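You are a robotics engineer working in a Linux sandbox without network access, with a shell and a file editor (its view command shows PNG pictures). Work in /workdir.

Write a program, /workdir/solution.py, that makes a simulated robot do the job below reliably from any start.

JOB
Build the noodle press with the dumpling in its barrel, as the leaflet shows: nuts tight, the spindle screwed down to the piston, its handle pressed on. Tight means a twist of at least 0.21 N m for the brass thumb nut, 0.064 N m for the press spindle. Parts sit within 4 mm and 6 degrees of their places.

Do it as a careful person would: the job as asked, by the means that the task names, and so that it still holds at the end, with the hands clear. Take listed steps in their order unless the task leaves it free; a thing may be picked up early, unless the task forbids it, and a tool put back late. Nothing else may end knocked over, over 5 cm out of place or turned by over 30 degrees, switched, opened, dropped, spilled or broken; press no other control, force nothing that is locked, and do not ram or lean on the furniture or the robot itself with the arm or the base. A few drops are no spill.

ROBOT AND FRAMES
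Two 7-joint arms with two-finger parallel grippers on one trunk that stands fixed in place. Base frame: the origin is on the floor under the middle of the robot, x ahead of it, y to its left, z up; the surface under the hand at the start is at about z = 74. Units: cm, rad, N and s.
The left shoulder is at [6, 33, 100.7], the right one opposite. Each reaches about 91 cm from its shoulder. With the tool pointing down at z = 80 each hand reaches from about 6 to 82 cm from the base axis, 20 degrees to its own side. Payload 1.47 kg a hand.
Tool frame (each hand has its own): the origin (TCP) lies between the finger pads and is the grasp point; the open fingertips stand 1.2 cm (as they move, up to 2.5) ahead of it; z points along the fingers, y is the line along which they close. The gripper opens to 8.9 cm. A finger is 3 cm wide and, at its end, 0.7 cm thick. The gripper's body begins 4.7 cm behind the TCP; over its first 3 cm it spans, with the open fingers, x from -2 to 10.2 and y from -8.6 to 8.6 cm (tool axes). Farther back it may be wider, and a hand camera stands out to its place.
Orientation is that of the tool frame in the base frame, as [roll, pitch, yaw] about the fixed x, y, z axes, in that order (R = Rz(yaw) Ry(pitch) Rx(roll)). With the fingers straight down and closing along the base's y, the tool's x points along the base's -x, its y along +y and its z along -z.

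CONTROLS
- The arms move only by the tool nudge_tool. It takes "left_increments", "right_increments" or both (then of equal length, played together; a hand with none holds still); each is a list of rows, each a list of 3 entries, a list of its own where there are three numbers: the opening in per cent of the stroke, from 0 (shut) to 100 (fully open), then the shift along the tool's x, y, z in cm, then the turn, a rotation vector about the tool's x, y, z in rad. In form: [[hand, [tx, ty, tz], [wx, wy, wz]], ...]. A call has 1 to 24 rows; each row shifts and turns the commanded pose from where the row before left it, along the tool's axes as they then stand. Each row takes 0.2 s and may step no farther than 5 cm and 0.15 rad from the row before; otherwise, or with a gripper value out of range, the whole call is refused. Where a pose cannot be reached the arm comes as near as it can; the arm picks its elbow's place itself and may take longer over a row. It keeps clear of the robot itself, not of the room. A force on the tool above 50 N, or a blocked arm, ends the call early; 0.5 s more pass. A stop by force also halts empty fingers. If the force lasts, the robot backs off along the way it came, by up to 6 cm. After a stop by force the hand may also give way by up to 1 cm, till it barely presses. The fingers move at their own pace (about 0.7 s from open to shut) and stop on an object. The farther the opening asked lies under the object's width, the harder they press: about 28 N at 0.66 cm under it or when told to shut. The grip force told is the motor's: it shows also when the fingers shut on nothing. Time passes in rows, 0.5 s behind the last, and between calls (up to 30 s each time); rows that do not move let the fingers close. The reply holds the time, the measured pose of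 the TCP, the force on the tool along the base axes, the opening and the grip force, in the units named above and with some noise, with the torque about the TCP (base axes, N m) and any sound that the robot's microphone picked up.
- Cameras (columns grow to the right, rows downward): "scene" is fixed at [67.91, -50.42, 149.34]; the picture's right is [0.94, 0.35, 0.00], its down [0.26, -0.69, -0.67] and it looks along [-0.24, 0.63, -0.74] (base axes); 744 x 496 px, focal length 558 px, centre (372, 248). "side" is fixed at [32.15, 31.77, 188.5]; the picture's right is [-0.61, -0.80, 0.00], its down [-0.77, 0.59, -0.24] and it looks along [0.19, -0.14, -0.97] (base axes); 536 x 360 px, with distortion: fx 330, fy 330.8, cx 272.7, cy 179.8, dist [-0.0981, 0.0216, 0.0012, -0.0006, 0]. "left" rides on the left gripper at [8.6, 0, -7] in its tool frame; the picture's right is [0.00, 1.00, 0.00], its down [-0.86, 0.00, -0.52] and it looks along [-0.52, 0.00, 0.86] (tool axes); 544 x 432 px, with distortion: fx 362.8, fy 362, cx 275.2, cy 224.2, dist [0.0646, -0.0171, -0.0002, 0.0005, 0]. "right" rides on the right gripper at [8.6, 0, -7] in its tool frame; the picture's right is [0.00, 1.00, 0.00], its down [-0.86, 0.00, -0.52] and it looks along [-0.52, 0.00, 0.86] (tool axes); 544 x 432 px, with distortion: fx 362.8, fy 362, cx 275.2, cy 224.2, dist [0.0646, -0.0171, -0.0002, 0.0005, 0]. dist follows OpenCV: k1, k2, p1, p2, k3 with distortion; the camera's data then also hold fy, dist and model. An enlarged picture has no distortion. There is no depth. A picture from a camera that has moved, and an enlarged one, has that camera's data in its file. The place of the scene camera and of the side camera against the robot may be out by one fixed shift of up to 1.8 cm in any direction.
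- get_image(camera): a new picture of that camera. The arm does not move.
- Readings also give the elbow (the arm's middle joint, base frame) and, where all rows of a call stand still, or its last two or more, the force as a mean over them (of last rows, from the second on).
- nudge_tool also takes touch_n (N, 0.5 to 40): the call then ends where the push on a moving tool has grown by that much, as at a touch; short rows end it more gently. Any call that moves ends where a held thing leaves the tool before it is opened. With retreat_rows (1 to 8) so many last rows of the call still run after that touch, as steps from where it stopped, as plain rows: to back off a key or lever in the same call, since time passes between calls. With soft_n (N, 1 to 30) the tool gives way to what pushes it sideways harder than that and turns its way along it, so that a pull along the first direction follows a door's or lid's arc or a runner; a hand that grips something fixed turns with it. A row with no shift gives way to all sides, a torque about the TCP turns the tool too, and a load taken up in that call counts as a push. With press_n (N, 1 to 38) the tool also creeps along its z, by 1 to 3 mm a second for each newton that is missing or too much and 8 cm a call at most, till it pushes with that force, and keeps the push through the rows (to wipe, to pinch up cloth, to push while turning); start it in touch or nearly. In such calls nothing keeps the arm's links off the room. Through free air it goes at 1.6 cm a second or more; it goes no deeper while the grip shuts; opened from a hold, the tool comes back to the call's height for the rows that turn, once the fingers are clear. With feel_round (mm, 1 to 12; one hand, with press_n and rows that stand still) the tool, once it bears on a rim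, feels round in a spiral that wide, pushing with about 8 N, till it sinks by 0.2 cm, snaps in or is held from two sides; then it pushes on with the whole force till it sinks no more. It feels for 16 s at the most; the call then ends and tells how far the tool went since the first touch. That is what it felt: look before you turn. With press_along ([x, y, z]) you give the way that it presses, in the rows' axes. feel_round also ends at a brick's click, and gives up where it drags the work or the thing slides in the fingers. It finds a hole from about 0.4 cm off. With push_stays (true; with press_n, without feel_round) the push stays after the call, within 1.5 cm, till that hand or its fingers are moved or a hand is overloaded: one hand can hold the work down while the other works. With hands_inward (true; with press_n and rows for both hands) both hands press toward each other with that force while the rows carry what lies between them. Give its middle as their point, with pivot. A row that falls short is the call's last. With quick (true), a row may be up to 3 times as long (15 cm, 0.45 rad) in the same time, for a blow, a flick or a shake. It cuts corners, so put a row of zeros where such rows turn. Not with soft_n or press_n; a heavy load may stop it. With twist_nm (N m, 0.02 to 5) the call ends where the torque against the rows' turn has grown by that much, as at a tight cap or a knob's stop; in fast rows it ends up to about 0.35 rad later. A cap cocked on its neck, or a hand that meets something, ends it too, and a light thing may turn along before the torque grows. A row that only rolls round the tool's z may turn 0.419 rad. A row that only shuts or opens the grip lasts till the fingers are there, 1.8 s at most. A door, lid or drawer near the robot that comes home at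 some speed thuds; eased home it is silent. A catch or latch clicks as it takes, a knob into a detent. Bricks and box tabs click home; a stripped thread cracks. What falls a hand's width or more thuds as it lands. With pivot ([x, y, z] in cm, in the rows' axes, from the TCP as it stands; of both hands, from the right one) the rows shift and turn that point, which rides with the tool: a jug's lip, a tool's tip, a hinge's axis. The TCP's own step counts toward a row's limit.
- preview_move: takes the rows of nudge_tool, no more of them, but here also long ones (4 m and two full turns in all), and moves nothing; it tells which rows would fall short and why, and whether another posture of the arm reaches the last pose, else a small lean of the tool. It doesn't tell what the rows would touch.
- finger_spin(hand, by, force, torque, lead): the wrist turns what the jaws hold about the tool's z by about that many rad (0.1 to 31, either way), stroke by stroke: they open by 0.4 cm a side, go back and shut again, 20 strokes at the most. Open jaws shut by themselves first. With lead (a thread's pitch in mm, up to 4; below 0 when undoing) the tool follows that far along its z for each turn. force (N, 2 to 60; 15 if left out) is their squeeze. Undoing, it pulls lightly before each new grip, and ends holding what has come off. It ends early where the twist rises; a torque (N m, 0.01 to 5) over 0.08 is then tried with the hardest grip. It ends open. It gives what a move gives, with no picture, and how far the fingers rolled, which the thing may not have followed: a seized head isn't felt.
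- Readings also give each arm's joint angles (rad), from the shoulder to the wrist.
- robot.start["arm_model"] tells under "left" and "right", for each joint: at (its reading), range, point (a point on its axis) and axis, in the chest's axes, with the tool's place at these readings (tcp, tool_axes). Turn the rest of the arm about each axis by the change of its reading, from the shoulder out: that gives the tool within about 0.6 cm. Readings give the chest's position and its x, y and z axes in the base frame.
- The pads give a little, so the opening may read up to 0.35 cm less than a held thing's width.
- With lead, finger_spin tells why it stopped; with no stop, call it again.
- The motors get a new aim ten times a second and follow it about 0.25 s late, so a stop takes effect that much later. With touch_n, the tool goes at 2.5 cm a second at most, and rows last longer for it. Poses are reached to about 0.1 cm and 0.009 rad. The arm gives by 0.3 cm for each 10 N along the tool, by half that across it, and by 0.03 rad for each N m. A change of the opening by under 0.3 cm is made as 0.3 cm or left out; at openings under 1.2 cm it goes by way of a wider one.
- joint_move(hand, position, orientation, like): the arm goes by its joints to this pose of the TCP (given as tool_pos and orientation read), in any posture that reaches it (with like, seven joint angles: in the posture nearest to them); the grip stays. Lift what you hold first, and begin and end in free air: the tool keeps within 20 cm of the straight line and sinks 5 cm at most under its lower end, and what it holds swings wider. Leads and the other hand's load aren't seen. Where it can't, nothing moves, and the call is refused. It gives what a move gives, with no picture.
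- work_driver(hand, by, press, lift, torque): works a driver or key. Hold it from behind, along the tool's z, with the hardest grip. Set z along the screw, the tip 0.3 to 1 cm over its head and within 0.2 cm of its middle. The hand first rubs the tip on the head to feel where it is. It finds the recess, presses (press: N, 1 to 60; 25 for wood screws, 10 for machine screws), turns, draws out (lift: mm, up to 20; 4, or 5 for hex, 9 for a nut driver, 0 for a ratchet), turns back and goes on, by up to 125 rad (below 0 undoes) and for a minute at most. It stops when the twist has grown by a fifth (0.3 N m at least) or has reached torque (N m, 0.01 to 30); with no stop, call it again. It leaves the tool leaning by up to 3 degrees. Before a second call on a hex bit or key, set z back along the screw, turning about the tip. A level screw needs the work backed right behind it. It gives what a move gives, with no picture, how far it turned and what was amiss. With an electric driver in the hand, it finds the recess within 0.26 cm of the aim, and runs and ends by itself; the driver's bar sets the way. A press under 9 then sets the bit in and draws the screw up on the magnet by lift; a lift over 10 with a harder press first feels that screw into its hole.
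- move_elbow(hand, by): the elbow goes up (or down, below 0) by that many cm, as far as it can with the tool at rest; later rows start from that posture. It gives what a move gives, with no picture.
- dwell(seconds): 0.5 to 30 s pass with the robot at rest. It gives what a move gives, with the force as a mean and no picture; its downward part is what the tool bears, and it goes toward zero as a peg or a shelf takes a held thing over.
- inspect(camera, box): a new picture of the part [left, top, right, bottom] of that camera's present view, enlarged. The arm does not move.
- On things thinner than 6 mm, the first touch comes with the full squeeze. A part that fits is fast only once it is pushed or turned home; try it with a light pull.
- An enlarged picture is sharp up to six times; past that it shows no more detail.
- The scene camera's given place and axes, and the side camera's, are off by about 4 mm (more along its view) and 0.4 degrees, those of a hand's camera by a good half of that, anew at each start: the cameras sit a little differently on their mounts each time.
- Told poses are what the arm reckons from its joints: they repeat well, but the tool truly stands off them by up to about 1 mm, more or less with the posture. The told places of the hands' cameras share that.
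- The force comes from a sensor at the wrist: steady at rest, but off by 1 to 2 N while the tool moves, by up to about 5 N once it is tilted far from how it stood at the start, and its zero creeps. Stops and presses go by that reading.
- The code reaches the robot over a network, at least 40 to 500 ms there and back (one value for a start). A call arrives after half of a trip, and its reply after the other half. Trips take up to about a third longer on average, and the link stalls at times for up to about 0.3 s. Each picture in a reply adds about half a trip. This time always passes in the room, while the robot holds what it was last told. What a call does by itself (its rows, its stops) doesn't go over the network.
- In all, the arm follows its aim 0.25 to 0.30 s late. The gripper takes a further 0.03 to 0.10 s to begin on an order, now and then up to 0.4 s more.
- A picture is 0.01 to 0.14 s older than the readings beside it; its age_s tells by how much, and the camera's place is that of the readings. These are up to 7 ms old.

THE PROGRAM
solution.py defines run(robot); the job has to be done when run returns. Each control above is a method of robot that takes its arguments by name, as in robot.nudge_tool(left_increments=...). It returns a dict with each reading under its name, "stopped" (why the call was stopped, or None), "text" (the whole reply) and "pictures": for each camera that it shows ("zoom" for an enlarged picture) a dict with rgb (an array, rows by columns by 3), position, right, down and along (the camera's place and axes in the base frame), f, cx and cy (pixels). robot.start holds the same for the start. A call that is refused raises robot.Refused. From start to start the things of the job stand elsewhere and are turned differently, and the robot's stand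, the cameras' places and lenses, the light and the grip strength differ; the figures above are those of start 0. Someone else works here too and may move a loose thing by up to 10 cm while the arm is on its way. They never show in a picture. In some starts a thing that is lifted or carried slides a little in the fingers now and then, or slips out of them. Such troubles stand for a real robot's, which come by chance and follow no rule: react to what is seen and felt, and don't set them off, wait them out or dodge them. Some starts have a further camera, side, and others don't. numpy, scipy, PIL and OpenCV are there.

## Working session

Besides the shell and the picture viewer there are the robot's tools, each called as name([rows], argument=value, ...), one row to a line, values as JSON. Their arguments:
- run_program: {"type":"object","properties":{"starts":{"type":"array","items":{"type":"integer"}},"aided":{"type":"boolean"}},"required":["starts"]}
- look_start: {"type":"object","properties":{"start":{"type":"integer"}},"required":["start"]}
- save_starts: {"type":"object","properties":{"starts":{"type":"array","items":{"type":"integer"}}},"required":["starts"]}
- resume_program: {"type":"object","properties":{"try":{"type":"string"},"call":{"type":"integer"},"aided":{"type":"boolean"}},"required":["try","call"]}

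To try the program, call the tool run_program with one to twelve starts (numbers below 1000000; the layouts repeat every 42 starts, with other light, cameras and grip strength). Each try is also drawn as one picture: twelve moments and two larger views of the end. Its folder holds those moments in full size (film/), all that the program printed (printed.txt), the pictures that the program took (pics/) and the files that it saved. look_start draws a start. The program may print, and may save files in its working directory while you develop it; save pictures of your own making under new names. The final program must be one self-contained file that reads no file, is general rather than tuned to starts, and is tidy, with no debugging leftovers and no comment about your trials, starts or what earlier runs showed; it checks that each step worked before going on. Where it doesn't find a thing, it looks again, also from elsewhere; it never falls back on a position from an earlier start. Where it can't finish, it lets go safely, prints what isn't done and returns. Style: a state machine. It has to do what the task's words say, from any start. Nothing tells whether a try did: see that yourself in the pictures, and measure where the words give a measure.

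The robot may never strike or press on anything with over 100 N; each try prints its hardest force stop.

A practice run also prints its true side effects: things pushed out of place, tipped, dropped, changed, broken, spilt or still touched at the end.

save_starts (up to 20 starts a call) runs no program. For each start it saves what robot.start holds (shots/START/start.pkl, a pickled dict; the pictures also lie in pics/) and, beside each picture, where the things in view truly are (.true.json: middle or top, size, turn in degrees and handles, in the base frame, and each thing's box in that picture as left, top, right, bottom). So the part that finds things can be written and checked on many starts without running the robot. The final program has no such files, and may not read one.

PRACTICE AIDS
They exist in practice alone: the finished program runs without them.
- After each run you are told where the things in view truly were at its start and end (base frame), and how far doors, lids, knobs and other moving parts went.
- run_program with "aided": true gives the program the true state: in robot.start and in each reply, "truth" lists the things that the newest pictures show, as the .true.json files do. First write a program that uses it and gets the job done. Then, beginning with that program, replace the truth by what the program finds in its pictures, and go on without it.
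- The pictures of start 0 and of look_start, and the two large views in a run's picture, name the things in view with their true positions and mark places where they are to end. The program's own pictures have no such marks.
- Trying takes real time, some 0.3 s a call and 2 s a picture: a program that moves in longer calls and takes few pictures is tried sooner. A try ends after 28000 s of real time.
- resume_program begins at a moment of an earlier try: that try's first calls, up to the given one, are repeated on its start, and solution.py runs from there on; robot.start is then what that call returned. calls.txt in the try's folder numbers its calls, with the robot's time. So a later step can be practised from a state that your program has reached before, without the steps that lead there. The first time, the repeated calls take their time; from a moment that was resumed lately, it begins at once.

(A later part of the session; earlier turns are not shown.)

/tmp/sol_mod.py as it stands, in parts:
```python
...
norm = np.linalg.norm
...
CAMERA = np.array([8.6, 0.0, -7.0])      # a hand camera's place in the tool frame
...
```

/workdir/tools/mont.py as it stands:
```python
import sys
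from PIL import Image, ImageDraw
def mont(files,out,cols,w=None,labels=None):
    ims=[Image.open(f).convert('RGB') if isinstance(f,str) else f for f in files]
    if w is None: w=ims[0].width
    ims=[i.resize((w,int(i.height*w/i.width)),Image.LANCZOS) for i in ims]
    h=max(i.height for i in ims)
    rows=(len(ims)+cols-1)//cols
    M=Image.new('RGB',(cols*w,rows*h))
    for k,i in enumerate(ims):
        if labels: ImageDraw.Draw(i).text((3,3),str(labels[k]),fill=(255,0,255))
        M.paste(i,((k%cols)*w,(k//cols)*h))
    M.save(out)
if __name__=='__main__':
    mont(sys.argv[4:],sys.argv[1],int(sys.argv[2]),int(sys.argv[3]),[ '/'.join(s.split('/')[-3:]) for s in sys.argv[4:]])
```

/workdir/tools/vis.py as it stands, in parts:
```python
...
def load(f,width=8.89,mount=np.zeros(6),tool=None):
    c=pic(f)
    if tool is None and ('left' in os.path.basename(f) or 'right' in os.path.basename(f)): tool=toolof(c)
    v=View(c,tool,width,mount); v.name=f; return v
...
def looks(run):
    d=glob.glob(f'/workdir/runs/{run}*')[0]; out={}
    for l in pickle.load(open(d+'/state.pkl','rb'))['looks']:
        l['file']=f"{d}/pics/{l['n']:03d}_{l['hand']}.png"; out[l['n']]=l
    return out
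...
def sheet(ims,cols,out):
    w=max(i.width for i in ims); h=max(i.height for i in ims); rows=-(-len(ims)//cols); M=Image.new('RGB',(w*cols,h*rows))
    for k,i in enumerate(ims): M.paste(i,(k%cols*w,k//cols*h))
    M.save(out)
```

```bash
cd /workdir; cat src/f_job.py; cat dev/z_debug.py
```

```text
# ----------------------------------------------------------------------------- the job

MOUNT_PLAY = np.array([0.3, 0.3, 0.3, 0.006, 0.006, 0.006])
IN_HOLDERS = ("leg", "spindle")
SEEN = 0.27     # the least likeness of a part that is really there


class State(enum.Enum):
    SURVEY = enum.auto()    # find the trays and all parts
    CHOOSE = enum.auto()    # pick the next part, the hand and the grasp
    REACH = enum.auto()     # bring the hand up to the part
    GRASP = enum.auto()     # take it and lift it
    HAND_ON = enum.auto()   # put it down where the other hand reaches it
    ALIGN = enum.auto()     # carry it to the press and line it up
    SEAT = enum.auto()      # lower it into its place
    RELEASE = enum.auto()   # let go and draw back
    CHECK = enum.auto()     # see that it sits where it should
    SCREW = enum.auto()     # turn it tight
    PRESS = enum.auto()     # press it on from above
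    SEARCH = enum.auto()    # find a part that is not where it was
    RECOVER = enum.auto()   # get clear after trouble
    FINISH = enum.auto()
    GIVE_UP = enum.auto()
    END = enum.auto()


def sliding(body, play):
    """A body that may have slid and turned on its support."""
    return Group([body], [play, play, 0, 0, 0, play / body.shape.radius * bool(body.shape.period)])


class Job:
    """The state machine: each state is the method of its name, which returns the next state."""

    def __init__(self, robot):
        self.link = Link(robot)
        self.arms = [Arm(self.link, hand) for hand in ("right", "left")]
        self.scene = Scene()
        self.todo = [step for step in LEAFLET for _ in range(step.count)]
        self.part = self.plan = self.arm = None
        self.troubles = 0

    @property
    def step(self):
        return self.todo[0]

    def run(self, state=State.SURVEY):
        while state is not State.END:
            try:
                state = self.enter(state)
            except Trouble as trouble:
                print(f"{self.step.kind if self.todo else 'end'}: {trouble}")
                self.troubles += 1
                if state in (State.FINISH, State.GIVE_UP):
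                    state = State.END
                else:
                    state = State.RECOVER if self.troubles <= 8 and state is not State.SURVEY else State.GIVE_UP

    def enter(self, state):
        return getattr(self, state.name.lower())()

    # ------------------------------------------------------------------------- helpers

    def park(self, arm):
        if norm(arm.pose.p - arm.parking.p) > 2:
            arm.move(*route(arm, arm.parking, self.scene))

    def travel(self, arm, goal):
        """Moves a hand to goal round everything, with the other one out of the way."""
        if arm is not self.arm:
            if self.arm:
                self.park(self.arm)
            self.arm = arm
        if abs(arm.reading("joint angles")[2]) > 0.9 and not arm.load and norm(goal.p - arm.pose.p) > 15:
            self.park(arm)
            arm.unwind()
        arm.move(*route(arm, goal, self.scene))

    def look_round(self, arm, target, stations):
        """Views of target from those (turn, lean, distance) stations that the arm reaches."""
        views = []
        for station in stations:
            pose = arm.viewpoint(target, *station)
            if arm.slack([pose])[0] > 0 and clearance(self.scene.obstacles(), pose, arm.width) > SAFE:
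                self.travel(arm, pose)
                views.append(arm.look())
        return views

    def holding(self):
        """Makes sure that the part is still between the fingers."""
        arm = self.plan.arm
        if abs(arm.width - self.step.width) > 0.3 + 0.15 * self.step.width or arm.reading("gripper_force") < 0.8:
            arm.load = None
            raise Trouble("it is not in the fingers")

    # -------------------------------------------------------------------------- survey

    def survey(self):
        scene, views = self.scene, {arm: [arm.view()] for arm in self.arms}
        for arm in self.arms:
            arm.unwind()
        for arm, y in zip(self.arms + self.arms[1:], (-20, 20, 58)):
            views[arm] += self.look_round(arm, np.array([52, y, TRAY]), [(0, 22, 44)])
        rounds = [[(95, 0, 45), (-95, 0, 45), (0, 30, 40)], [(50, 15, 41), (-50, 15, 41), (140, 0, 45)]]
        for stations in rounds:
            trays = find_trays(sum(views.values(), []), (54, 18), (40, 76))
            for arm in self.arms if trays else ():
                tray = min(trays, key=lambda tray: abs(tray.pose.p[1] - 40 * arm.side))
                views[arm] += self.look_round(arm, tray.pose(TRAY * UP), stations)
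            self.take_stock(views)
            if not self.missing():
                return State.CHOOSE
        raise Trouble("not found: " + ", ".join(self.missing()))

    def surveyor(self, point):
        """The arm on whose side of the trays' middle a point lies; the left one has the foot, too."""
        return self.arms[int(point[1] > np.mean([tray.pose.p[1] for tray in self.scene.trays]) - 9)]

    def missing(self):
        found = [body.kind for body in self.scene.bodies]
        return [kind for kind, count in [("foot", 1)] + [(step.kind, step.count) for step in LEAFLET]
                if found.count(kind) < count]

    def take_stock(self, views):
        """Finds the trays and the parts in both hands' views, and corrects the cameras' poses by them."""
        scene, every = self.scene, sum(views.values(), [])
        scene.loose, scene.press, scene.holders = [], [], []
        for kinds, reach in ((("foot", "dish", "plate", "cup", "barrel", "dumpling", "piston", "yoke", "nut"), 0.7),
                             (("leg", "sleeve", "spindle", "handle"), 0.3)):
            scene.trays = find_trays(every, (54, 18), (40, 76))
            if not scene.trays:
                return
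            found = [each for kind in kinds for each in self.candidates(every, kind, (54, 18), (34, 70))]
            for score, body in sorted(found, key=lambda each: -each[0]):
                if score > SEEN and body.kind in self.missing() and scene.is_free(body):
                    (scene.press if body.kind == "foot" else scene.loose).append(body)
            for arm in self.arms:
                own = [sliding(body, 0.5) for body in scene.bodies if self.surveyor(body.pose.p) is arm]
                arm.mount = fit(views[arm], own, reach, scene.bodies, MOUNT_PLAY)
        for body in scene.press:
            body.pose = upright(body.pose.p, wrap(body.pose.yaw, THIRD))
        for body in scene.loose:
            if body.kind in IN_HOLDERS:
                body.pose = upright(body.pose.p, max(scene.trays, key=lambda t: t.depth(body.pose.p)).pose.yaw)
            if body.kind in (*IN_HOLDERS, "sleeve"):
                scene.holders.append(Body("holder", upright([*body.pose.p[:2], TRAY])))

    def candidates(self, views, kind, centre, span):
        """Places where the views show a part standing: the foot on the table, all else on the trays."""
        def floor(places):
            depth = self.scene.depth(places)
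            if kind == "foot":
                return np.where(depth < -5, TABLE, np.nan)
            return np.where(depth > 1, TRAY + 0.1 * (kind in IN_HOLDERS), np.nan)

        most = 4 + (STEPS[kind].count if kind in STEPS else -2)
        return search(views, kind, Pose(), centre, span, floor, most, self.scene.bodies)

    # ----------------------------------------------------------------- fetching a part

    def choose(self):
        if not self.todo:
            return State.FINISH
        if self.part not in self.scene.loose:
            self.part = min((body for body in self.scene.loose if body.kind == self.step.kind),
                            key=lambda body: norm(body.pose.p - self.scene.press[0].pose.p))
        self.plan = plan_for(self.arms, self.step, self.part, self.scene)
        return State.REACH

    def see_part(self, views, play):
        """Corrects the loose part's pose; tells whether it is there."""
        before, others = self.part.pose, self.scene.loose + self.scene.press
        fit(views, [sliding(self.part, play)], play + 0.1, others)
        if (likeness(views[-1:], [self.part], others) or 0) > SEEN:
            return True
        self.part.pose = before
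        return False

    def reach(self):
        arm, grasp = self.plan.arm, self.plan.take
        arm.grip(self.step.opening)
        self.travel(arm, grasp.near(self.part.pose) + 3 * UP)
        if not self.see_part([arm.look()], 0.6):
            return State.SEARCH
        arm.move(grasp.near(self.part.pose))
        return State.GRASP if self.see_part([arm.look()], 0.3) else State.SEARCH

    def grasp(self):
        arm, part, step = self.plan.arm, self.part, self.step
        near, goal = self.plan.take.near(part.pose), part.pose @ self.plan.take.pose
        arm.follow([near, *arm.between(near, goal, 0.5)], touch_n=7)
        if norm(arm.pose.p - goal.p) > 0.3:
            arm.move(near)
            raise Trouble("the fingers met something on their way in")
        if step.kind == "dumpling":
            self.grip_gently(arm)
        else:
            arm.grip(0)
        self.holding()
        arm.take(part)
        arm.hold.p[1] = self.plan.take.pose.inverse().p[1]
        arm.move(arm.pose + 3.5 * UP, step=0.8)
        self.holding()
        return State.HAND_ON if self.plan.spot else State.ALIGN

    def grip_gently(self, arm):
        """Closes the fingers by steps until they hold the dumpling without denting it."""
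        for squeeze in (0.35, 0.67, 1.0):
            arm.grip(self.step.width - squeeze + 0.0)
            forces = []
            for _ in range(4):
                arm.call("dwell", seconds=0.5)
                forces.append(arm.reading("gripper_force"))
            if np.mean(forces) > 2.4:
                return

    def hand_on(self):
        arm, spot = self.plan.arm, self.plan.spot
        self.travel(arm, self.plan.tool(spot) + 3.5 * UP)
        self.holding()
        arm.move(self.plan.tool(spot) + 0.8 * UP)
        arm.creep(-1.2 * UP, 3, 0.1)
        self.let_go()
        self.part.pose = upright([*self.part.pose.p[:2], spot.p[2]], self.part.pose.yaw)
        return State.CHOOSE

    def let_go(self):
        arm = self.plan.arm
        arm.load = None
        arm.grip(self.step.opening)
        arm.move(arm.pose @ Pose(-self.plan.take.back * UP), step=1.5)

    # ------------------------------------------------------------------ building it in

    def see_press(self, view, reach):
        """Corrects the press's pose as this hand sees it; tells whether it is there."""
        press, others = self.scene.press, self.scene.loose
        before = [body.pose for body in press]
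        fit([view], [Group(press, [reach, reach, 0, 0, 0, reach / 15])], reach, others)
        if (likeness([view], press, others) or 0) > SEEN:
            return True
        for body, pose in zip(press, before):
            body.pose = pose
        return False

    def see_load(self, view):
        """Corrects the held part's pose in the fingers."""
        arm = self.plan.arm
        fit([view], [Group([arm.load], [0.2, 0.05, 0.1, 0.003, 0.02, 0.003], arm.pose)], 0.4, self.scene.press)
        arm.take(arm.load)

    def see_guides(self, view):
        """Corrects the poses of the bodies that the part has to find; legs may lean in their sockets."""
        groups = [Group([guide], [0, 0, 0, 0.008, 0.008, 0] if guide.kind == "leg" else [0.08, 0.08, 0, 0, 0, 0])
                  for guide in self.scene.guides(self.step) if guide.kind != "foot"]
        if groups:
            fit([view], groups, 0.25, self.scene.bodies)

    def align(self):
        arm, step = self.plan.arm, self.step
        for height, reach in ((3.5, 0.7), (0.9, 0.3)):
            self.travel(arm, self.plan.tool(self.scene.place(step)) + (step.entry + height) * UP)
            self.holding()
            view = arm.look()
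            if not self.see_press(view, reach):
                raise Trouble("the press is not where it was")
            self.see_load(view)
            self.see_guides(view)
        return State.SEAT

    def seat(self):
        arm, step, place = self.plan.arm, self.step, self.scene.place(self.step)
        self.link.heard.clear()

        def gap():
            return arm.load.pose.p[2] - place.p[2]

        def lower(to, touch, pace):
            if gap() > to:
                arm.creep((to - gap()) * UP, touch, pace)

        aside = (place.p - arm.load.pose.p) * [1, 1, 0]
        arm.follow([arm.pose + aside + 0.2 * UP, arm.pose + aside + -0.4 * UP])
        inside = max(step.entry - 0.9, 0)
        lower(inside - 0.1, 5, 0.1)
        if gap() > (step.entry + inside) / 2 and step.push:
            arm.press_down(min(step.push + 2, 10), 5, feel_round=4)
        if gap() > (step.entry + inside) / 2:
            raise Trouble("it does not go in")
        for _ in range(3):
            if gap() > 1.0:
                lower(0.7, 10, 0.5)
        if step.push:
            lower(-0.4 - step.push / 30, step.push, 0.1)
        else:
            lower(0, 4, 0.1)
        self.holding()
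        return State.RELEASE

    def release(self):
        self.let_go()
        place = self.scene.place(self.step)
        if self.step.kind == "dumpling":
            place.p[2] = self.scene.built("barrel")[0].pose.p[2]
        self.part.pose = place
        return State.CHECK

    def check(self):
        arm, part, step = self.plan.arm, self.part, self.step
        self.scene.loose.remove(part)
        self.scene.press.append(part)
        view = arm.look()
        self.see_press(view, 0.3)
        found = Body(part.kind, part.pose)
        others = [body for body in self.scene.bodies if body is not part]
        fit([view], [Group([found], [0.3, 0.3, 0.3, 0.04, 0.04, 0])], 0.5, others)
        self.verdict = (likeness([view], [found], others), found.pose.p - part.pose.p, found.pose.tilt)
        if step.thread:
            return State.SCREW
        if step.kind == "handle" and "snap" not in self.link.heard:
            return State.PRESS
        return self.done()

    def done(self):
        self.todo.pop(0)
        self.troubles = 0
        return State.CHOOSE

    def screw(self):
        part, step, thread = self.part, self.step, self.step.thread
        arm, run = plan_strokes(self.arms, step, part.pose, self.scene.obstacles(part))
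        arm.grip(step.opening)
        self.travel(arm, run[0].near(part.pose))
        if not self.see_press(arm.look(), 0.6):
            raise Trouble("the press is not where it was")
        near, first = run[0].near(part.pose), part.pose @ run[0].pose
        arm.follow([near, *arm.between(near, first, 0.5)], touch_n=7)
        if norm(arm.pose.p - first.p) > 0.3:
            raise Trouble("the fingers met something on their way in")
        home = self.scene.press[0].pose.p[2] + thread.home
        turned, stops = 0.0, 0
        while stops < 2:
            if turned > 70:
                raise Trouble("it does not get tight")
            arm.grip(0)
            angle, stopped = self.stroke(arm, run, part.pose.p[2] - home < 1.2 * thread.pitch)
            stops = stops + 1 if stopped and (angle < 0.5 or not stops) else int(stopped)
            turned += angle
            part.pose.p[2] = max(home, part.pose.p[2] - angle * thread.pitch / (2 * math.pi))
            arm.grip(step.opening)
            if stops < 2:
                self.swing_back(arm, run)
        arm.move(arm.pose @ Pose(-run[0].back * UP), step=1.5)
        part.pose.p[2] = home
        return self.done()

    def stroke(self, arm, run, slowly):
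        """Turns the held part clockwise as far as the wrist goes; returns the angle and whether it got tight."""
        before, span = arm.turn(arm.pose), rad(15) * (len(run) - 1)
        sink = -(0.1 + span * self.step.thread.pitch / (4 * math.pi)) * UP
        if run[0].lean:
            poses = [self.part.pose @ grasp.pose + sink for grasp in run]
            path = [pose for a, b in zip([arm.pose, *poses], poses) for pose in arm.between(a, b)]
            stopped = arm.follow(path, twist_nm=self.step.thread.twist)
        else:
            count = math.ceil(span / (0.13 if slowly else 0.3))
            arm.nudge([(sink @ arm.pose.R, STILL)])
            stopped = arm.nudge([(STILL, span / count * UP)] * count, twist_nm=self.step.thread.twist)
        return before - arm.turn(arm.pose), stopped

    def swing_back(self, arm, run):
        """Brings the open fingers back to the start of a stroke."""
        poses = [self.part.pose @ grasp.pose for grasp in reversed(run)]
        if run[0].lean:
            arm.move(*[pose for pose in poses[:-1] if arm.turn(pose) > arm.turn(arm.pose)], poses[-1])
        else:
            angle = arm.turn(poses[-1]) - arm.turn(arm.pose)
            count = max(1, math.ceil(angle / 0.4))
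            arm.nudge([(STILL, -angle / count * UP)] * count)
            arm.follow([poses[-1]])

    def press(self):
        arm = self.plan.arm
        tool = Pose(self.part.top + (fingertip(0) + 1) * UP, arm.pose.R)
        arm.grip(0)
        arm.move(tool)
        arm.creep(-1.6 * UP, 6, 0.1)
        for force in (22, 30, 38):
            if "snap" not in self.link.heard:
                arm.press_down(force, 12)
        arm.move(arm.pose + 4 * UP)
        return self.done()

    # ------------------------------------------------------------------------- trouble

    def search(self):
        part = self.part
        arm = min(self.arms, key=lambda arm: norm(part.pose.p - arm.shoulder))
        self.scene.loose.remove(part)
        try:
            views = self.look_round(arm, part.pose.p * [1, 1, 0] + TRAY * UP, [(70, 10, 40), (-70, 10, 40), (0, 30, 38)])
            found = [each for each in self.candidates(views, part.kind, part.pose.p, (16, 16))
                     if each[0] > SEEN and self.scene.is_free(each[1])]
        finally:
            self.scene.loose.append(part)
        if not found:
            raise Trouble("it is nowhere to be seen")
        self.troubles += 1
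        part.pose = max(found, key=lambda each: each[0])[1].pose
        return State.CHOOSE if self.troubles <= 8 else State.GIVE_UP

    def recover(self):
        arm = self.arm
        if arm.load:
            self.holding()
            arm.move(arm.pose + 2 * UP, step=0.8)
            return State.HAND_ON if self.plan.spot else State.ALIGN
        arm.grip(self.step.opening)
        arm.move(arm.pose @ Pose(-5 * UP), step=1.5)
        return State.SEARCH if self.part in self.scene.loose else State.SCREW

    def finish(self):
        for arm in self.arms:
            self.park(arm)
        print("The noodle press is built.")
        return State.END

    def give_up(self):
        print("Not done:", ", ".join(step.kind for step in self.todo))
        for arm in self.arms:
            self.park(arm)
        return State.END


def run(robot):
    Job(robot).run()


# ======================= development wrapper =======================
import io, pickle, base64, time, traceback, zlib
np.set_printoptions(suppress=True, precision=2, linewidth=200)
_G = globals()
class _P(pickle.Pickler):
    def persistent_id(s, o):
        if isinstance(o, type) and _G.get(o.__name__) is o and o is not Rotation: return ('c', o.__name__)
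        if isinstance(o, Link): return ('l', 0)
        if isinstance(o, Step): return ('s', o.kind)
def _dumps(o):
    b = io.BytesIO(); _P(b).dump(o); return b.getvalue()
def _loads(b, link):
    class U(pickle.Unpickler):
        def persistent_load(s, i): return _G[i[1]] if i[0] == 'c' else link if i[0] == 'l' else STEPS[i[1]]
    return U(io.BytesIO(b)).load()
_D = dict(n=0, job=None, state=None, snaps=[], looks=[], log=None, pics=0, truth=[])
def _log(*a):
    if _D['log'] is None: _D['log'] = open('log.txt', 'w')
    print(*a, file=_D['log'], flush=True)
_call0 = Link.call
def _call(self, control, **k):
    try: r = _call0(self, control, **k)
    finally: _D['n'] += 1
    hand = k.get('hand') or k.get('camera') or ('left' if 'left_increments' in k else 'right' if 'right_increments' in k else (_D['job'].arm.hand if _D['job'].arm else 'left'))
    opts = {a: (np.round(b, 2).tolist() if not isinstance(b, str) else b) for a, b in k.items() if 'incre' not in a and a not in ('hand', 'camera', 'press_along', 'like', 'orientation', 'position')}
    rows = k.get(hand + '_increments')
    extra = [l for l in r['text'].split('\n') if not l.startswith(('clock', 'left_', 'right_', 'chest', 'left joints', 'right joints', 'picture'))]
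    if hand in ('left', 'right'):
        g = lambda n: np.array(r[f'{hand}_{n}'])
        _log(f"   #{_D['n']} [{r['clock']:.1f}] {hand[0].upper()} {control[:5]} {len(rows) if rows else ''} {opts or ''} p{g('tool_pos')} f{g('ft_force')} t{g('ft_torque')} w{g('width')} g{g('gripper_force')} q{g('joint angles')[[2,3,6]]}", ' | '.join(extra)[:200] if control != 'get_image' else '')
    if control == 'get_image': _D['pics'] += 1; _D['truth'] = r.get('truth', [])
    return r
Link.call = _call
_look0 = Arm.look
def _look(self):
    v = _look0(self); job = _D['job']
    _D['looks'].append(dict(n=_D['n'], pic=_D['pics'], hand=self.hand, state=_D['state'].name, job=zlib.compress(_dumps(job)), p=self.pose.p, R=self.pose.R, width=self.width, truth=_D['truth']))
    if job.todo and _D['state'].name != 'SURVEY':
        for t in _D['truth']:
            if t['name'].endswith(job.step.kind) and job.part and norm(np.array(t['centre']) - job.part.middle) < 6:
                _log('      TRUE', t['name'], t['centre'], t['yaw'], t['tilt'], t['foot_top_z'])
    return v
Arm.look = _look
_fit0 = fit
def fit(views, groups, reach, others=(), mount_play=np.zeros(6)):
    before = [g.bodies[0].pose for g in groups]
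    x = _fit0(views, groups, reach, others, mount_play)
    if _D['state'].name not in ('SURVEY', 'SEARCH'):
        for g, b in zip(groups, before):
            o = g.bodies[0]; l = likeness(views, g.bodies, others)
            _log(f"      fit {o.kind}{'+' if len(g.bodies) > 1 else ''} d{o.pose.p - b.p} r{rotvec(o.pose.R @ b.R.T) * 57.3} -> {o.pose.p} top {o.top} yaw {o.pose.yaw * 57.3:.1f} like {l if l is None else round(l, 2)}")
    return x
_enter0 = Job.enter
def _save():
    pickle.dump(dict(snaps=_D['snaps'], looks=_D['looks']), open('state.pkl', 'wb'))
def _enter(self, state):
    _D['state'] = state
    _D['snaps'].append((_D['n'], state.name, self.todo[0].kind if self.todo else '', zlib.compress(_dumps(self))))
    if STOP and state.name == STOP[0] and len(self.todo) <= STOP[1]: return State.FINISH if STOP[0] != 'FINISH' else State.END
    p = self.plan
    _log(f"{state.name} {self.todo[0].kind if self.todo else ''} call {_D['n']} t {self.link.reply['clock']:.0f}", f"{p.arm.hand} lean {p.take.lean} facing {p.take.facing*57.3:.0f}->{p.put.facing*57.3:.0f} {'relay' if p.spot else ''}" if state.name == 'REACH' else '')
    try:
        nxt = _enter0(self, state)
    except Trouble as e:
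        _log('TROUBLE', e); print(f"  (call {_D['n']}, {state.name})"); _D['troubles'] = _D.get('troubles', 0) + 1
        if _D['troubles'] > MAXTROUBLE: return State.END
        raise
    finally:
        _save()
    if state.name == 'SURVEY':
        _log('mounts', [a.mount.round(3).tolist() for a in self.arms])
        for b in self.scene.loose + self.scene.press: _log('   ', b.kind, b.pose.p, round(b.pose.yaw * 57.3, 1))
    if state.name == 'CHECK': _log('      verdict', getattr(self, 'verdict', ''))
    if nxt.name == 'SEARCH': print(f"  search {self.step.kind} after {state.name} (call {_D['n']})")
    return nxt
Job.enter = _enter
def run(robot):
    try:
        if RESUME:
            link = Link(robot); n, state, blob = RESUME
            job = _loads(zlib.decompress(base64.b64decode(blob)), link); _D['n'] = n; _D['job'] = job; _D['state'] = State[state]
            if 'experiment' in _G: return experiment(job)
            job.run(State[state])
        else:
            _D['job'] = job = Job(robot); job.run()
        print('clock', job.link.reply['clock'], 'calls', _D['n'], 'left to do', len(job.todo))
    except Exception:
        print(traceback.format_exc()); _log(traceback.format_exc())
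```

```bash
cd /workdir; cat tools/vis.py tools/build.py tools/lg.sh; tools/lg.sh 029_start13 1 60
```

```text
import sys,json,glob,os,time,importlib.util,pickle
import numpy as np,cv2
from PIL import Image
sys.path.insert(0,'/workdir/tools')
src=''.join(open(f).read() for f in sorted(glob.glob('/workdir/src/[a-y]_*.py')))
open('/tmp/sol_mod.py','w').write(src)
sys.path.insert(0,'/tmp')
from sol_mod import *
import sol_mod as S
from mont import mont
np.set_printoptions(suppress=True,precision=3,linewidth=200)
CAMR=np.array([[0,1,0],[-0.8564,0,-0.5163],[-0.5163,0,0.8564]]).T
def pic(f):
    c=json.load(open(f.replace('.png','.json'))); c['rgb']=np.array(Image.open(f).convert('RGB')); return c
def toolof(c):
    R=np.array([c['right'],c['down'],c['along']]).T@CAMR.T
    R=Rotation.from_matrix(R).as_matrix()
    return Pose(np.array(c['position'])-R@CAMERA,R)
def load(f,width=8.89,mount=np.zeros(6),tool=None):
    c=pic(f)
    if tool is None and ('left' in os.path.basename(f) or 'right' in os.path.basename(f)): tool=toolof(c)
    v=View(c,tool,width,mount); v.name=f; return v
def draw(view,bodies,others=(),k=2,crop=None,spacing=0.25,out=700):
    im=np.clip(view.rgb,0,255).astype(np.uint8)
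    P,T=outline(bodies,view,others); s=view.shows(P); uv=view.project(P)[0]
    if crop is None: lo=np.zeros(2); sz=view.size.astype(float)
    else:
        u=uv[s] if s.any() else uv
        c=(u.min(0)+u.max(0))/2; h=(u.max(0)-u.min(0)).max()/2*1.12+6; lo=c-h; sz=np.array([2*h,2*h]); k=out/(2*h)
    M=np.array([[k,0,-lo[0]*k],[0,k,-lo[1]*k]])
    im=cv2.warpAffine(im,M,(int(sz[0]*k),int(sz[1]*k)),flags=cv2.INTER_CUBIC)
    for p,ok in zip(uv,s):
        q=((p-lo)*k*16).astype(int)
        if np.abs(q).max()<1e6: cv2.circle(im,tuple(map(int,q)),20,(255,0,0) if ok else (0,255,255),-1,cv2.LINE_AA,4)
    return Image.fromarray(im)
def truth_bodies(start):
    T={}
    for f in glob.glob(f'/workdir/shots/{start%42}/pics/*.true.json'):
        for t in json.load(open(f))['things']: T[tuple(t['centre'])]=t
    return [body_of(t) for t in T.values()]
def body_of(t):
    kind=t['name'].split()[-1]; yaw=rad(t['yaw']+90); c=np.array(t['centre']); c[2]=t['foot_top_z'][0]
    if kind in('plate','yoke'): c-=polar(1.8,yaw)
    return Body(kind,upright(c,yaw))
def world(start):
    B=truth_bodies(start); get=lambda k:sorted([b for b in B if b.kind==k],key=lambda b:-b.pose.p[1])
    n=get('nut'); l=get('leg')
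    if len(n)<3: B.append(Body('nut',upright(2*n[1].pose.p-n[0].pose.p)))
    if not get('spindle'): B.append(Body('spindle',upright(l[2].pose.p+(l[2].pose.p-l[1].pose.p)*9.5/7.5)))
    B.append(Body('handle',get('cup')[0].pose@Pose([8.3,3,0])))
    return B
def survey_views(run):
    Rf=sorted(glob.glob(f'/workdir/runs/{run}/pics/*right.png')); Lf=sorted(glob.glob(f'/workdir/runs/{run}/pics/*left.png'))
    if len(Lf)>15: Lf=[Lf[0]]+Lf[2:]
    return [load(f) for f in Lf],[load(f) for f in Rf]
MP=np.array([.3,.3,.3,.006,.006,.006])
def calibrated(run):
    B=world(int(run.split('start')[1])); L,R=survey_views(run)
    B[-1]=search(L[3:5]+L[9:10],'handle',Pose(),B[-1].pose.p,(4,4),2)[0][1]
    G=lambda:[Group([b],[.1,.1,0,0,0,0.02*bool(b.shape.period)] if b.kind!='handle' else [1,1,0,0,0,.05]) for b in B]
    ml=fit(L,G(),0.6,mount_play=MP); mr=fit(R,G(),0.6,mount_play=MP)
    fit(L+R,G(),0.3)
    return B,L,R,ml,mr
import io,zlib
class _L: pass
def unpick(b,link=None):
    class U(pickle.Unpickler):
        def persistent_load(s,i): return getattr(S,i[1]) if i[0]=='c' else link if i[0]=='l' else STEPS[i[1]]
    return U(io.BytesIO(zlib.decompress(b))).load()
def looks(run):
    d=glob.glob(f'/workdir/runs/{run}*')[0]; out={}
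    for l in pickle.load(open(d+'/state.pkl','rb'))['looks']:
        l['file']=f"{d}/pics/{l['n']:03d}_{l['hand']}.png"; out[l['n']]=l
    return out
def getlook(l,mount=None):
    link=_L(); job=unpick(l['job'],link); arm=[a for a in job.arms if a.hand==l['hand']][0]
    link.reply={l['hand']+'_tool_pos':l['p'],l['hand']+'_orientation':Rotation.from_matrix(l['R']).as_euler('xyz'),l['hand']+'_width':l['width']}
    v=View(pic(l['file']),Pose(l['p'],l['R']),l['width'],arm.mount if mount is None else mount); v.name=l['file']
    return job,arm,v
def bright(im,g=0.55): return Image.fromarray((255*(np.array(im)/255.)**g).astype(np.uint8))
def sheet(ims,cols,out):
    w=max(i.width for i in ims); h=max(i.height for i in ims); rows=-(-len(ims)//cols); M=Image.new('RGB',(w*cols,h*rows))
    for k,i in enumerate(ims): M.paste(i,(k%cols*w,k//cols*h))
    M.save(out)
"""build.py [final] [resume=RUN:CALL[:STATE]] [stop=STATE:N] [max=N] [exp=FILE]"""
import sys,glob,pickle,base64
a=dict(x.split('=') if '=' in x else (x,1) for x in sys.argv[1:])
s=''.join(open(f).read() for f in sorted(glob.glob('/workdir/src/[a-y]_*.py')))
if 'final' not in a:
    res=None
    if 'resume' in a:
        run,call,*st=a['resume'].split(':'); d=glob.glob(f'/workdir/runs/{run}*')[0]
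        sn=[x for x in pickle.load(open(d+'/state.pkl','rb'))['snaps'] if x[0]==int(call) and (not st or x[1]==st[0])][0]
        res=(sn[0],sn[1],base64.b64encode(sn[3]).decode()); print('resume',d,sn[:3])
    stop=(a['stop'].split(':')[0],int(a['stop'].split(':')[1])) if 'stop' in a else None
    s+=f"\nRESUME={res!r}\nSTOP={stop!r}\nMAXTROUBLE={int(a.get('max',99))}\n"+open('/workdir/dev/z_debug.py').read()
    if 'exp' in a: s+=open(a['exp']).read()
open('/workdir/solution.py','w').write(s); compile(s,'s','exec'); print(len(s.split('\n')),'lines')
#!/bin/bash
# lg.sh RUN FROMCALL TOCALL
awk -v a=${2:-0} -v b=${3:-99999} '/^   #[0-9]+/{n=substr($1,2)+0} n>=a&&n<=b' /workdir/runs/$1*/log.txt | sed -e "s/; the commanded pose now lies on the row's line, as far along as the tool got//" -e 's/the force on the tool changed by as much as was asked/TOUCH/' -e 's/; the commanded pose is now the measured one//' -e 's/  */ /g' -e 's/\[ /[/g' -e 's/ \]/]/g' -e 's/(\(left\|right\) hand)//' -e "s/'//g"| grep -v "get_i"
 #1 [1.3] R nudge 3 p[44.59 -12.37 110.] f[-0.1 -0.1 -0.2] t[0.02 -0.01 -0.01] w8.87 g0.1 q[-0.21 1.81 -2.62] 
 #2 [5.2] R joint p[43.96 -59.05 109.97] f[-0.3 0.2 -0.2] t[-0.03 -0.04 -0.01] w8.87 g0.0 q[-0.15 1.72 0.01] 
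 #3 [6.2] L nudge 1 p[41.72 19.93 109.96] f[0. 0.1 -0.2] t[-0.02 0. -0.01] w8.87 g0.1 q[-0.6 1.98 -2.57] 
 #4 [10.0] L joint p[43.95 59.02 110.] f[-0.2 0.1 -0.4] t[-0.02 -0.03 0.] w8.87 g0.0 q[-0.18 1.72 0.01] 
 #5 [13.5] R nudge 13 p[53.6 -19.52 108.23] f[-0.5 0.4 -0.4] t[-0.04 -0.09 -0.03] w8.87 g0.1 q[0.26 2.1 -0.07] 
 #7 [17.3] R nudge 13 p[43.85 -59.02 109.89] f[-0.1 0.6 0.] t[-0.07 -0.02 0.] w8.87 g0.2 q[-0.19 1.74 0.01] 
 #8 [20.7] L nudge 13 p[53.4 19.51 107.99] f[0.2 0.1 -0.6] t[-0.02 0. -0.02] w8.87 g0.1 q[0.23 2.1 -0.06] 
 #10 [24.3] L nudge 12 p[53.35 58.81 108.18] f[0.5 -0.3 -0.3] t[0.05 0.06 0.02] w8.87 g0.1 q[-0.15 1.94 0.01] 
 #12 [27.3] L nudge 6 p[44.01 58.9 110.01] f[0.2 0. -0.3] t[0.01 0.03 -0.01] w8.87 g0.1 q[-0.2 1.72 0.02] 
 #13 [32.5] R nudge 22 p[46.76 5.68 106.12] f[-0.2 0. 0.1] t[-0.01 -0.02 -0.01] w8.87 g0.1 q[0.45 1.38 -1.31] 
 #15 [38.4] R nudge 24 p[60. -18.9 105.92] f[-0.2 0.1 -0.1] t[-0.02 -0.01 0.] w8.87 g0.1 q[-0.03 1.42 1.27] 
 #16 [39.6] R nudge 2 p[60.52 -20. 105.97] f[-0.1 0. -0.1] t[-0.01 -0.01 -0.01] w8.87 g0.0 q[-0.05 1.41 1.39] 
 #18 [44.3] R nudge 18 p[52.02 -8.06 104.03] f[-0.3 0.4 -0.3] t[-0.04 -0.05 -0.05] w8.87 g0.0 q[0.02 2.24 -0.01] 
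 #20 [48.4] R nudge 15 p[43.93 -59. 109.89] f[0. 0. -0.1] t[-0.01 0.01 -0.01] w8.87 g0.1 q[-0.49 1.73 0.03] 
 #21 [51.8] L nudge 13 p[46.3 69.69 105.9] f[0.1 -0.1 -0.3] t[0.02 0.01 0.] w8.87 g0.0 q[-0.34 1.48 1.33] 
 #23 [57.8] L nudge 24 p[58.83 44.69 105.74] f[0. 0.3 -0.1] t[-0.02 0. 0.] w8.87 g0.0 q[0.09 1.51 -1.26] 
 #24 [59.0] L nudge 2 p[59.41 43.61 105.76] f[-0.1 -0.1 -0.3] t[0.02 -0.01 0.] w8.87 g0.0 q[0.1 1.49 -1.36] 
 #26 [63.8] L nudge 18 p[51.15 55.71 104.08] f[0.4 -0.5 -0.2] t[0.08 0.06 0.04] w8.87 g0.0 q[0.12 2.3 -0.04] 
mounts [[0.061, 0.007, -0.172, 0.002, 0.0, -0.006], [0.359, -0.064, -0.689, 0.002, 0.006, -0.001]]
 dumpling [43.62 -18. 74.4] 0.0
 barrel [57.66 -18. 74.4] 0.0
 plate [45.04 66.97 74.4] 117.8
 dish [44.72 46.43 74.4] 0.0
 nut [42.09 6.55 74.4] 0.0
 nut [42.1 -0.98 74.4] 0.0
 cup [55.66 45.03 74.4] 0.0
 yoke [60.51 66.35 74.4] 117.7
 piston [49.14 -8.48 74.4] 0.0
 nut [42.13 -8.5 74.4] 0.0
 sleeve [57.66 -0.94 74.4] 0.0
 sleeve [57.66 -8.46 74.4] 0.0
 sleeve [57.66 6.58 74.4] 0.0
 spindle [67.17 -17.98 74.5] 0.0
 leg [67.19 -8.47 74.5] 0.0
 handle [65.2 47.15 74.4] -2.3
 leg [67.18 -0.94 74.5] 0.0
 leg [67.18 6.57 74.5] 0.0
 foot [55.52 24.82 74.] -19.2
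CHOOSE dish call 27 t 64 
REACH dish call 27 t 64 left lean 1 facing 345->0 
 #28 [89.3] L nudge 1 p[51.14 55.72 104.07] f[0.5 -0.5 -0.2] t[0.07 0.05 0.04] w1.56 g0.1 q[0.11 2.3 -0.04] 
 #29 [92.7] L nudge 13 p[46.65 53.8 83.18] f[-0.2 0.1 -0.7] t[-0.07 -0.02 0.] w1.56 g0.2 q[-0.11 1.84 -1.1] 
 TRUE catch dish [44.7, 46.6, 75.2] -92.0 0 [74.4, 76.1]
 fit dish d[0.02 0.06 0.] r[0. 0. 0.] -> [44.74 46.5 74.4] top [44.74 46.5 76.1] yaw 0.0 like 0.91
 #31 [94.0] L nudge 1 p[46.71 53.84 80.35] f[0.3 0.3 -0.1] t[-0.05 0.02 -0.02] w1.56 g0.2 q[-0.11 1.84 -1.12] 
 TRUE catch dish [44.7, 46.6, 75.2] -92.0 0 [74.4, 76.1]
 fit dish d[-0.03 -0. 0.] r[0. 0. 0.] -> [44.71 46.49 74.4] top [44.71 46.49 76.1] yaw 0.0 like 0.89
GRASP dish call 32 t 94 
 #33 [96.8] L nudge 8 {touch_n: 7} p[46.2 52.1 77.2] f[0.2 0.2 -0.6] t[-0.07 0.04 -0.03] w1.56 g0.0 q[-0.09 1.91 -1.14] 
 #34 [98.1] L nudge 1 p[46.23 52.06 77.31] f[-0.1 -0.7 2.] t[-0.4 0.05 0.05] w0.48 g26.1 q[-0.09 1.91 -1.14] 
 #35 [99.9] L nudge 5 p[46.15 52.11 80.71] f[0.1 0.4 -1.1] t[-0.07 0.01 -0.02] w0.44 g25.9 q[-0.1 1.91 -1.11] 
ALIGN dish call 35 t 100 
 #36 [102.7] L nudge 9 p[57.54 30.26 82.38] f[-0.2 0.3 -1.1] t[-0.07 -0.02 -0.01] w0.44 g26.2 q[0.09 1.79 -0.75] 
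 TRUE catch dish [55.8, 25.1, 79.9] -96.0 6 [78.5, 81.4]
 fit foot d[-0.04 0.04 0.] r[0. 0. -0.17] -> [55.48 24.86 74.] top [55.48 24.86 77.2] yaw -19.4 like 0.51
 fit dish d[0.04 0.01 0.02] r[0.17 0.54 -0.34] -> [55.65 24.75 79.55] top [55.66 24.75 81.25] yaw -4.4 like 0.31
 #38 [104.5] L nudge 3 p[57.36 30.41 79.69] f[-0.4 0.3 -0.8] t[-0.05 -0.05 0.02] w0.44 g25.5 q[0.1 1.8 -0.78] 
 TRUE catch dish [55.6, 25.2, 77.3] -96.0 6 [75.8, 78.8]
 fit foot d[0. 0.02 -0.] r[0. 0. -0.01] -> [55.48 24.88 74.] top [55.48 24.88 77.2] yaw -19.4 like 0.48
 fit dish d[0.07 -0.03 -0.01] r[-0. -0.02 0.02] -> [55.54 24.87 76.85] top [55.55 24.87 78.55] yaw -4.4 like 0.42
SEAT dish call 39 t 104 
 #40 [106.2] L nudge 2 p[57.27 30.44 79.36] f[0. 0.1 -0.9] t[-0.02 -0.01 -0.01] w0.44 g25.5 q[0.1 1.81 -0.79] 
 #41 [109.7] L nudge 13 {touch_n: 5} p[57.32 30.42 78.43] f[0.2 0.1 1.2] t[-0.24 0.07 0.01] w0.48 g26.2 q[0.1 1.8 -0.8] stopped in row 13 : TOUCH
 #42 [111.6] L nudge 8 {touch_n: 4} p[57.38 30.41 78.3] f[-0.3 -0.2 1.5] t[-0.28 0.1 -0.04] w0.48 g26.7 q[0.1 1.8 -0.8] stopped in row 5 : TOUCH
RELEASE dish call 42 t 112 
 #43 [112.8] L nudge 1 p[57.3 30.51 78.31] f[-0.2 0.1 -0.6] t[-0.05 -0.01 0.] w1.6 g0.2 q[0.1 1.81 -0.8] 
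 #44 [114.2] L nudge 3 p[57.81 32.16 81.13] f[-0.1 0.1 -0.7] t[-0.07 0. -0.02] w1.6 g0.1 q[0.09 1.77 -0.79] 
CHECK dish call 44 t 114 
 TRUE catch dish [55.6, 25.2, 76.2] -97.0 0 [75.4, 77.1]
 fit foot+ d[0. 0.01 -0.] r[0. 0. -0.12] -> [55.48 24.89 74.] top [55.48 24.89 77.2] yaw -19.5 like 0.58
 fit dish d[0.1 0.26 0.06] r[-0.13 0.28 -0.] -> [55.58 25.14 75.46] top [55.59 25.15 77.16] yaw -19.5 like 0.91
 verdict (0.9053877297573939, array([0.1 , 0.26, 0.06]), 0.0053174364901361825)
CHOOSE leg call 45 t 114 
REACH leg call 45 t 114 left lean 0 facing 285->15 
 #46 [116.1] L nudge 1 p[57.84 32.12 81.12] f[-0.1 0.3 -0.8] t[-0.11 0. 0.] w2.99 g0.0 q[0.09 1.77 -0.78] 
 #47 [119.5] L nudge 13 p[67.13 6.55 102.4] f[0.4 -0.2 -0.4] t[0.02 0.05 0.] w2.99 g0.0 q[0.19 0.6 -0.86] 
 TRUE press leg [67.2, 6.5, 84.4] -90.0 0 [74.5, 94.4]
 fit leg d[0.04 -0.14 0.] r[0. 0. 0.] -> [67.22 6.43 74.5] top [67.22 6.43 94.4] yaw 0.0 like 0.58
 #49 [121.6] L nudge 1 p[67.31 6.45 99.42] f[-0.1 -0.2 0.1] t[0.02 -0.02 -0.01] w2.99 g0.1 q[0.2 0.78 -0.84] 
 TRUE press leg [67.2, 6.5, 84.4] -90.0 0 [74.5, 94.4]
 fit leg d[0.03 -0.03 0.] r[0. 0. 0.] -> [67.25 6.4 74.5] top [67.25 6.4 94.4] yaw 0.0 like 0.58
GRASP leg call 50 t 122 
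 #51 [126.6] L nudge 19 {touch_n: 7} p[67.25 6.41 90.71] f[0.2 -0.1 -0.3] t[0.01 0.02 -0.01] w2.99 g0.1 q[0.2 1.1 -0.83] 
 #52 [128.7] L nudge 1 p[67.24 6.39 90.74] f[-0.2 -0.3 0.1] t[0.02 0.04 -0.01] w0.75 g27.9 q[0.2 1.1 -0.83] 
 #53 [130.5] L nudge 5 p[67.18 6.39 94.19] f[-0.1 -0.4 -1.9] t[0.05 -0.02 -0.01] w0.75 g28.0 q[0.2 1.02 -0.83] 
ALIGN leg call 53 t 130 
 #54 [133.6] L nudge 11 p[62.27 22.49 96.87] f[0. -0.3 -1.4] t[0.03 0. -0.01] w0.75 g27.7 q[-0.02 1.59 0.1] 
 TRUE press leg [62.2, 22.5, 90.6] -20.0 0 [80.6, 100.5]
 fit foot+ d[-0.01 0.04 -0.] r[0. 0. 0.26] -> [55.47 24.92 74.] top [55.47 24.92 77.2] yaw -19.2 like 0.59
 fit leg d[-0.05 -0.12 0.01] r[-0.12 -0. -0.] -> [62.24 22.36 80.64] top [62.2 22.49 100.54] yaw 70.7 like 0.54
 #56 [135.5] L nudge 3 p[62.37 22.53 94.35] f[0.1 -0.1 -1.7] t[0. 0.01 -0.01] w0.75 g27.6 q[-0.02 1.63 0.1] 
 TRUE press leg [62.3, 22.6, 88.1] -20.0 0 [78.1, 98.0]
 fit foot+ d[0. -0.03 -0.] r[0. 0. 0.1] -> [55.47 24.89 74.] top [55.47 24.89 77.2] yaw -19.1 like 0.58
 fit leg d[0.05 -0. 0.01] r[0.01 -0.26 -0.] -> [62.29 22.52 78.13] top [62.29 22.5 98.03] yaw 70.5 like 0.6
SEAT leg call 57 t 136 
 #58 [137.2] L nudge 2 p[62.37 22.59 94.04] f[-0.2 0.1 -1.5] t[-0.03 -0.03 -0.01] w0.75 g28.0 q[-0.02 1.63 0.1] 
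 #59 [141.3] L nudge 17 {touch_n: 5} p[62.4 22.58 92.27] f[-0.1 -0.2 -1.5] t[0.02 -0.02 -0.01] w0.75 g28.2 q[-0.01 1.66 0.1] 
 #60 [145.1] L nudge 15 {touch_n: 14} p[62.53 22.56 91.65] f[-0.3 0.2 8.7] t[0.06 0.08 -0.01] w0.75 g28.3 q[-0.01 1.68 0.1] 
RELEASE leg call 60 t 145 
```

```bash
cd /workdir; python3 - <<'E'
import re
s=open('tools/vis.py').read()
s=s.replace('''    for l in pickle.load(open(d+'/state.pkl','rb'))['looks']:
        l['file']=f"{d}/pics/{l['n']:03d}_{l['hand']}.png"; out[l['n']]=l
''','''    L=pickle.load(open(d+'/state.pkl','rb'))['looks']
    F=sorted([f for f in glob.glob(d+'/pics/*.png') if not os.path.basename(f).startswith('000')],key=lambda f:int(os.path.basename(f).split('_')[0]))
    for l in L:
        best=[f for f in F if f.endswith(l['hand']+'.png')]
        if 'pos' not in globals().setdefault('_POS',{}).get(d,{}):
            _POS[d]={'pos':{f:np.array(json.load(open(f.replace('.png','.json')))['position']) for f in F}}
        cam=l['p']+l['R']@CAMERA
        k=l['pic']-1+len(F)-L[-1]['pic']
        l['file']=min(best,key=lambda f:norm(_POS[d]['pos'][f]-cam)+0.02*abs(F.index(f)-k)); out[l['n']]=l
    return out
def _unused():
    out=None
''')
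s=s.replace('''    return out
def _unused():
    out=None
    return out
''','''    return out
''')
open('tools/vis.py','w').write(s)
E
cat > /tmp/a.py <<'E'
import sys; sys.path.insert(0,'/workdir/tools')
from vis import *
ims=[]
for run in ('029_start13','029_start25'):
    L=looks(run); print([(n,l['state'],l['hand'][0],os.path.basename(l['file'])) for n,l in L.items()][:16])
    for n in list(L)[:13]:
        l=L[n]
        if l['hand']=='left' and n in (9,37,39,36,38) or len(ims)%3==2 and l['state']=='ALIGN':
            ims.append(Image.open(l['file']).convert('RGB'))
sheet(ims[:6],3,'/workdir/v/a.png')
E
python3 /tmp/a.py
```

```text
[(6, 'SURVEY', 'r', '008_right.png'), (9, 'SURVEY', 'l', '012_left.png'), (11, 'SURVEY', 'l', '014_left.png'), (14, 'SURVEY', 'r', '019_right.png'), (17, 'SURVEY', 'r', '023_right.png'), (19, 'SURVEY', 'r', '026_right.png'), (22, 'SURVEY', 'l', '030_left.png'), (25, 'SURVEY', 'l', '034_left.png'), (27, 'SURVEY', 'l', '037_left.png'), (30, 'REACH', 'l', '041_left.png'), (32, 'REACH', 'l', '043_left.png'), (37, 'ALIGN', 'l', '050_left.png'), (39, 'ALIGN', 'l', '052_left.png'), (45, 'CHECK', 'l', '060_left.png'), (48, 'REACH', 'l', '064_left.png'), (50, 'REACH', 'l', '066_left.png')]
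[(6, 'SURVEY', 'r', '008_right.png'), (9, 'SURVEY', 'l', '012_left.png'), (11, 'SURVEY', 'l', '014_left.png'), (14, 'SURVEY', 'r', '018_right.png'), (17, 'SURVEY', 'r', '022_right.png'), (19, 'SURVEY', 'r', '025_right.png'), (22, 'SURVEY', 'l', '029_left.png'), (25, 'SURVEY', 'l', '033_left.png'), (27, 'SURVEY', 'l', '036_left.png'), (30, 'REACH', 'l', '040_left.png'), (32, 'SEARCH', 'l', '043_left.png'), (34, 'SEARCH', 'l', '045_left.png'), (36, 'SEARCH', 'l', '048_left.png'), (39, 'REACH', 'l', '051_left.png'), (41, 'REACH', 'l', '054_left.png'), (46, 'ALIGN', 'l', '060_left.png')]
```

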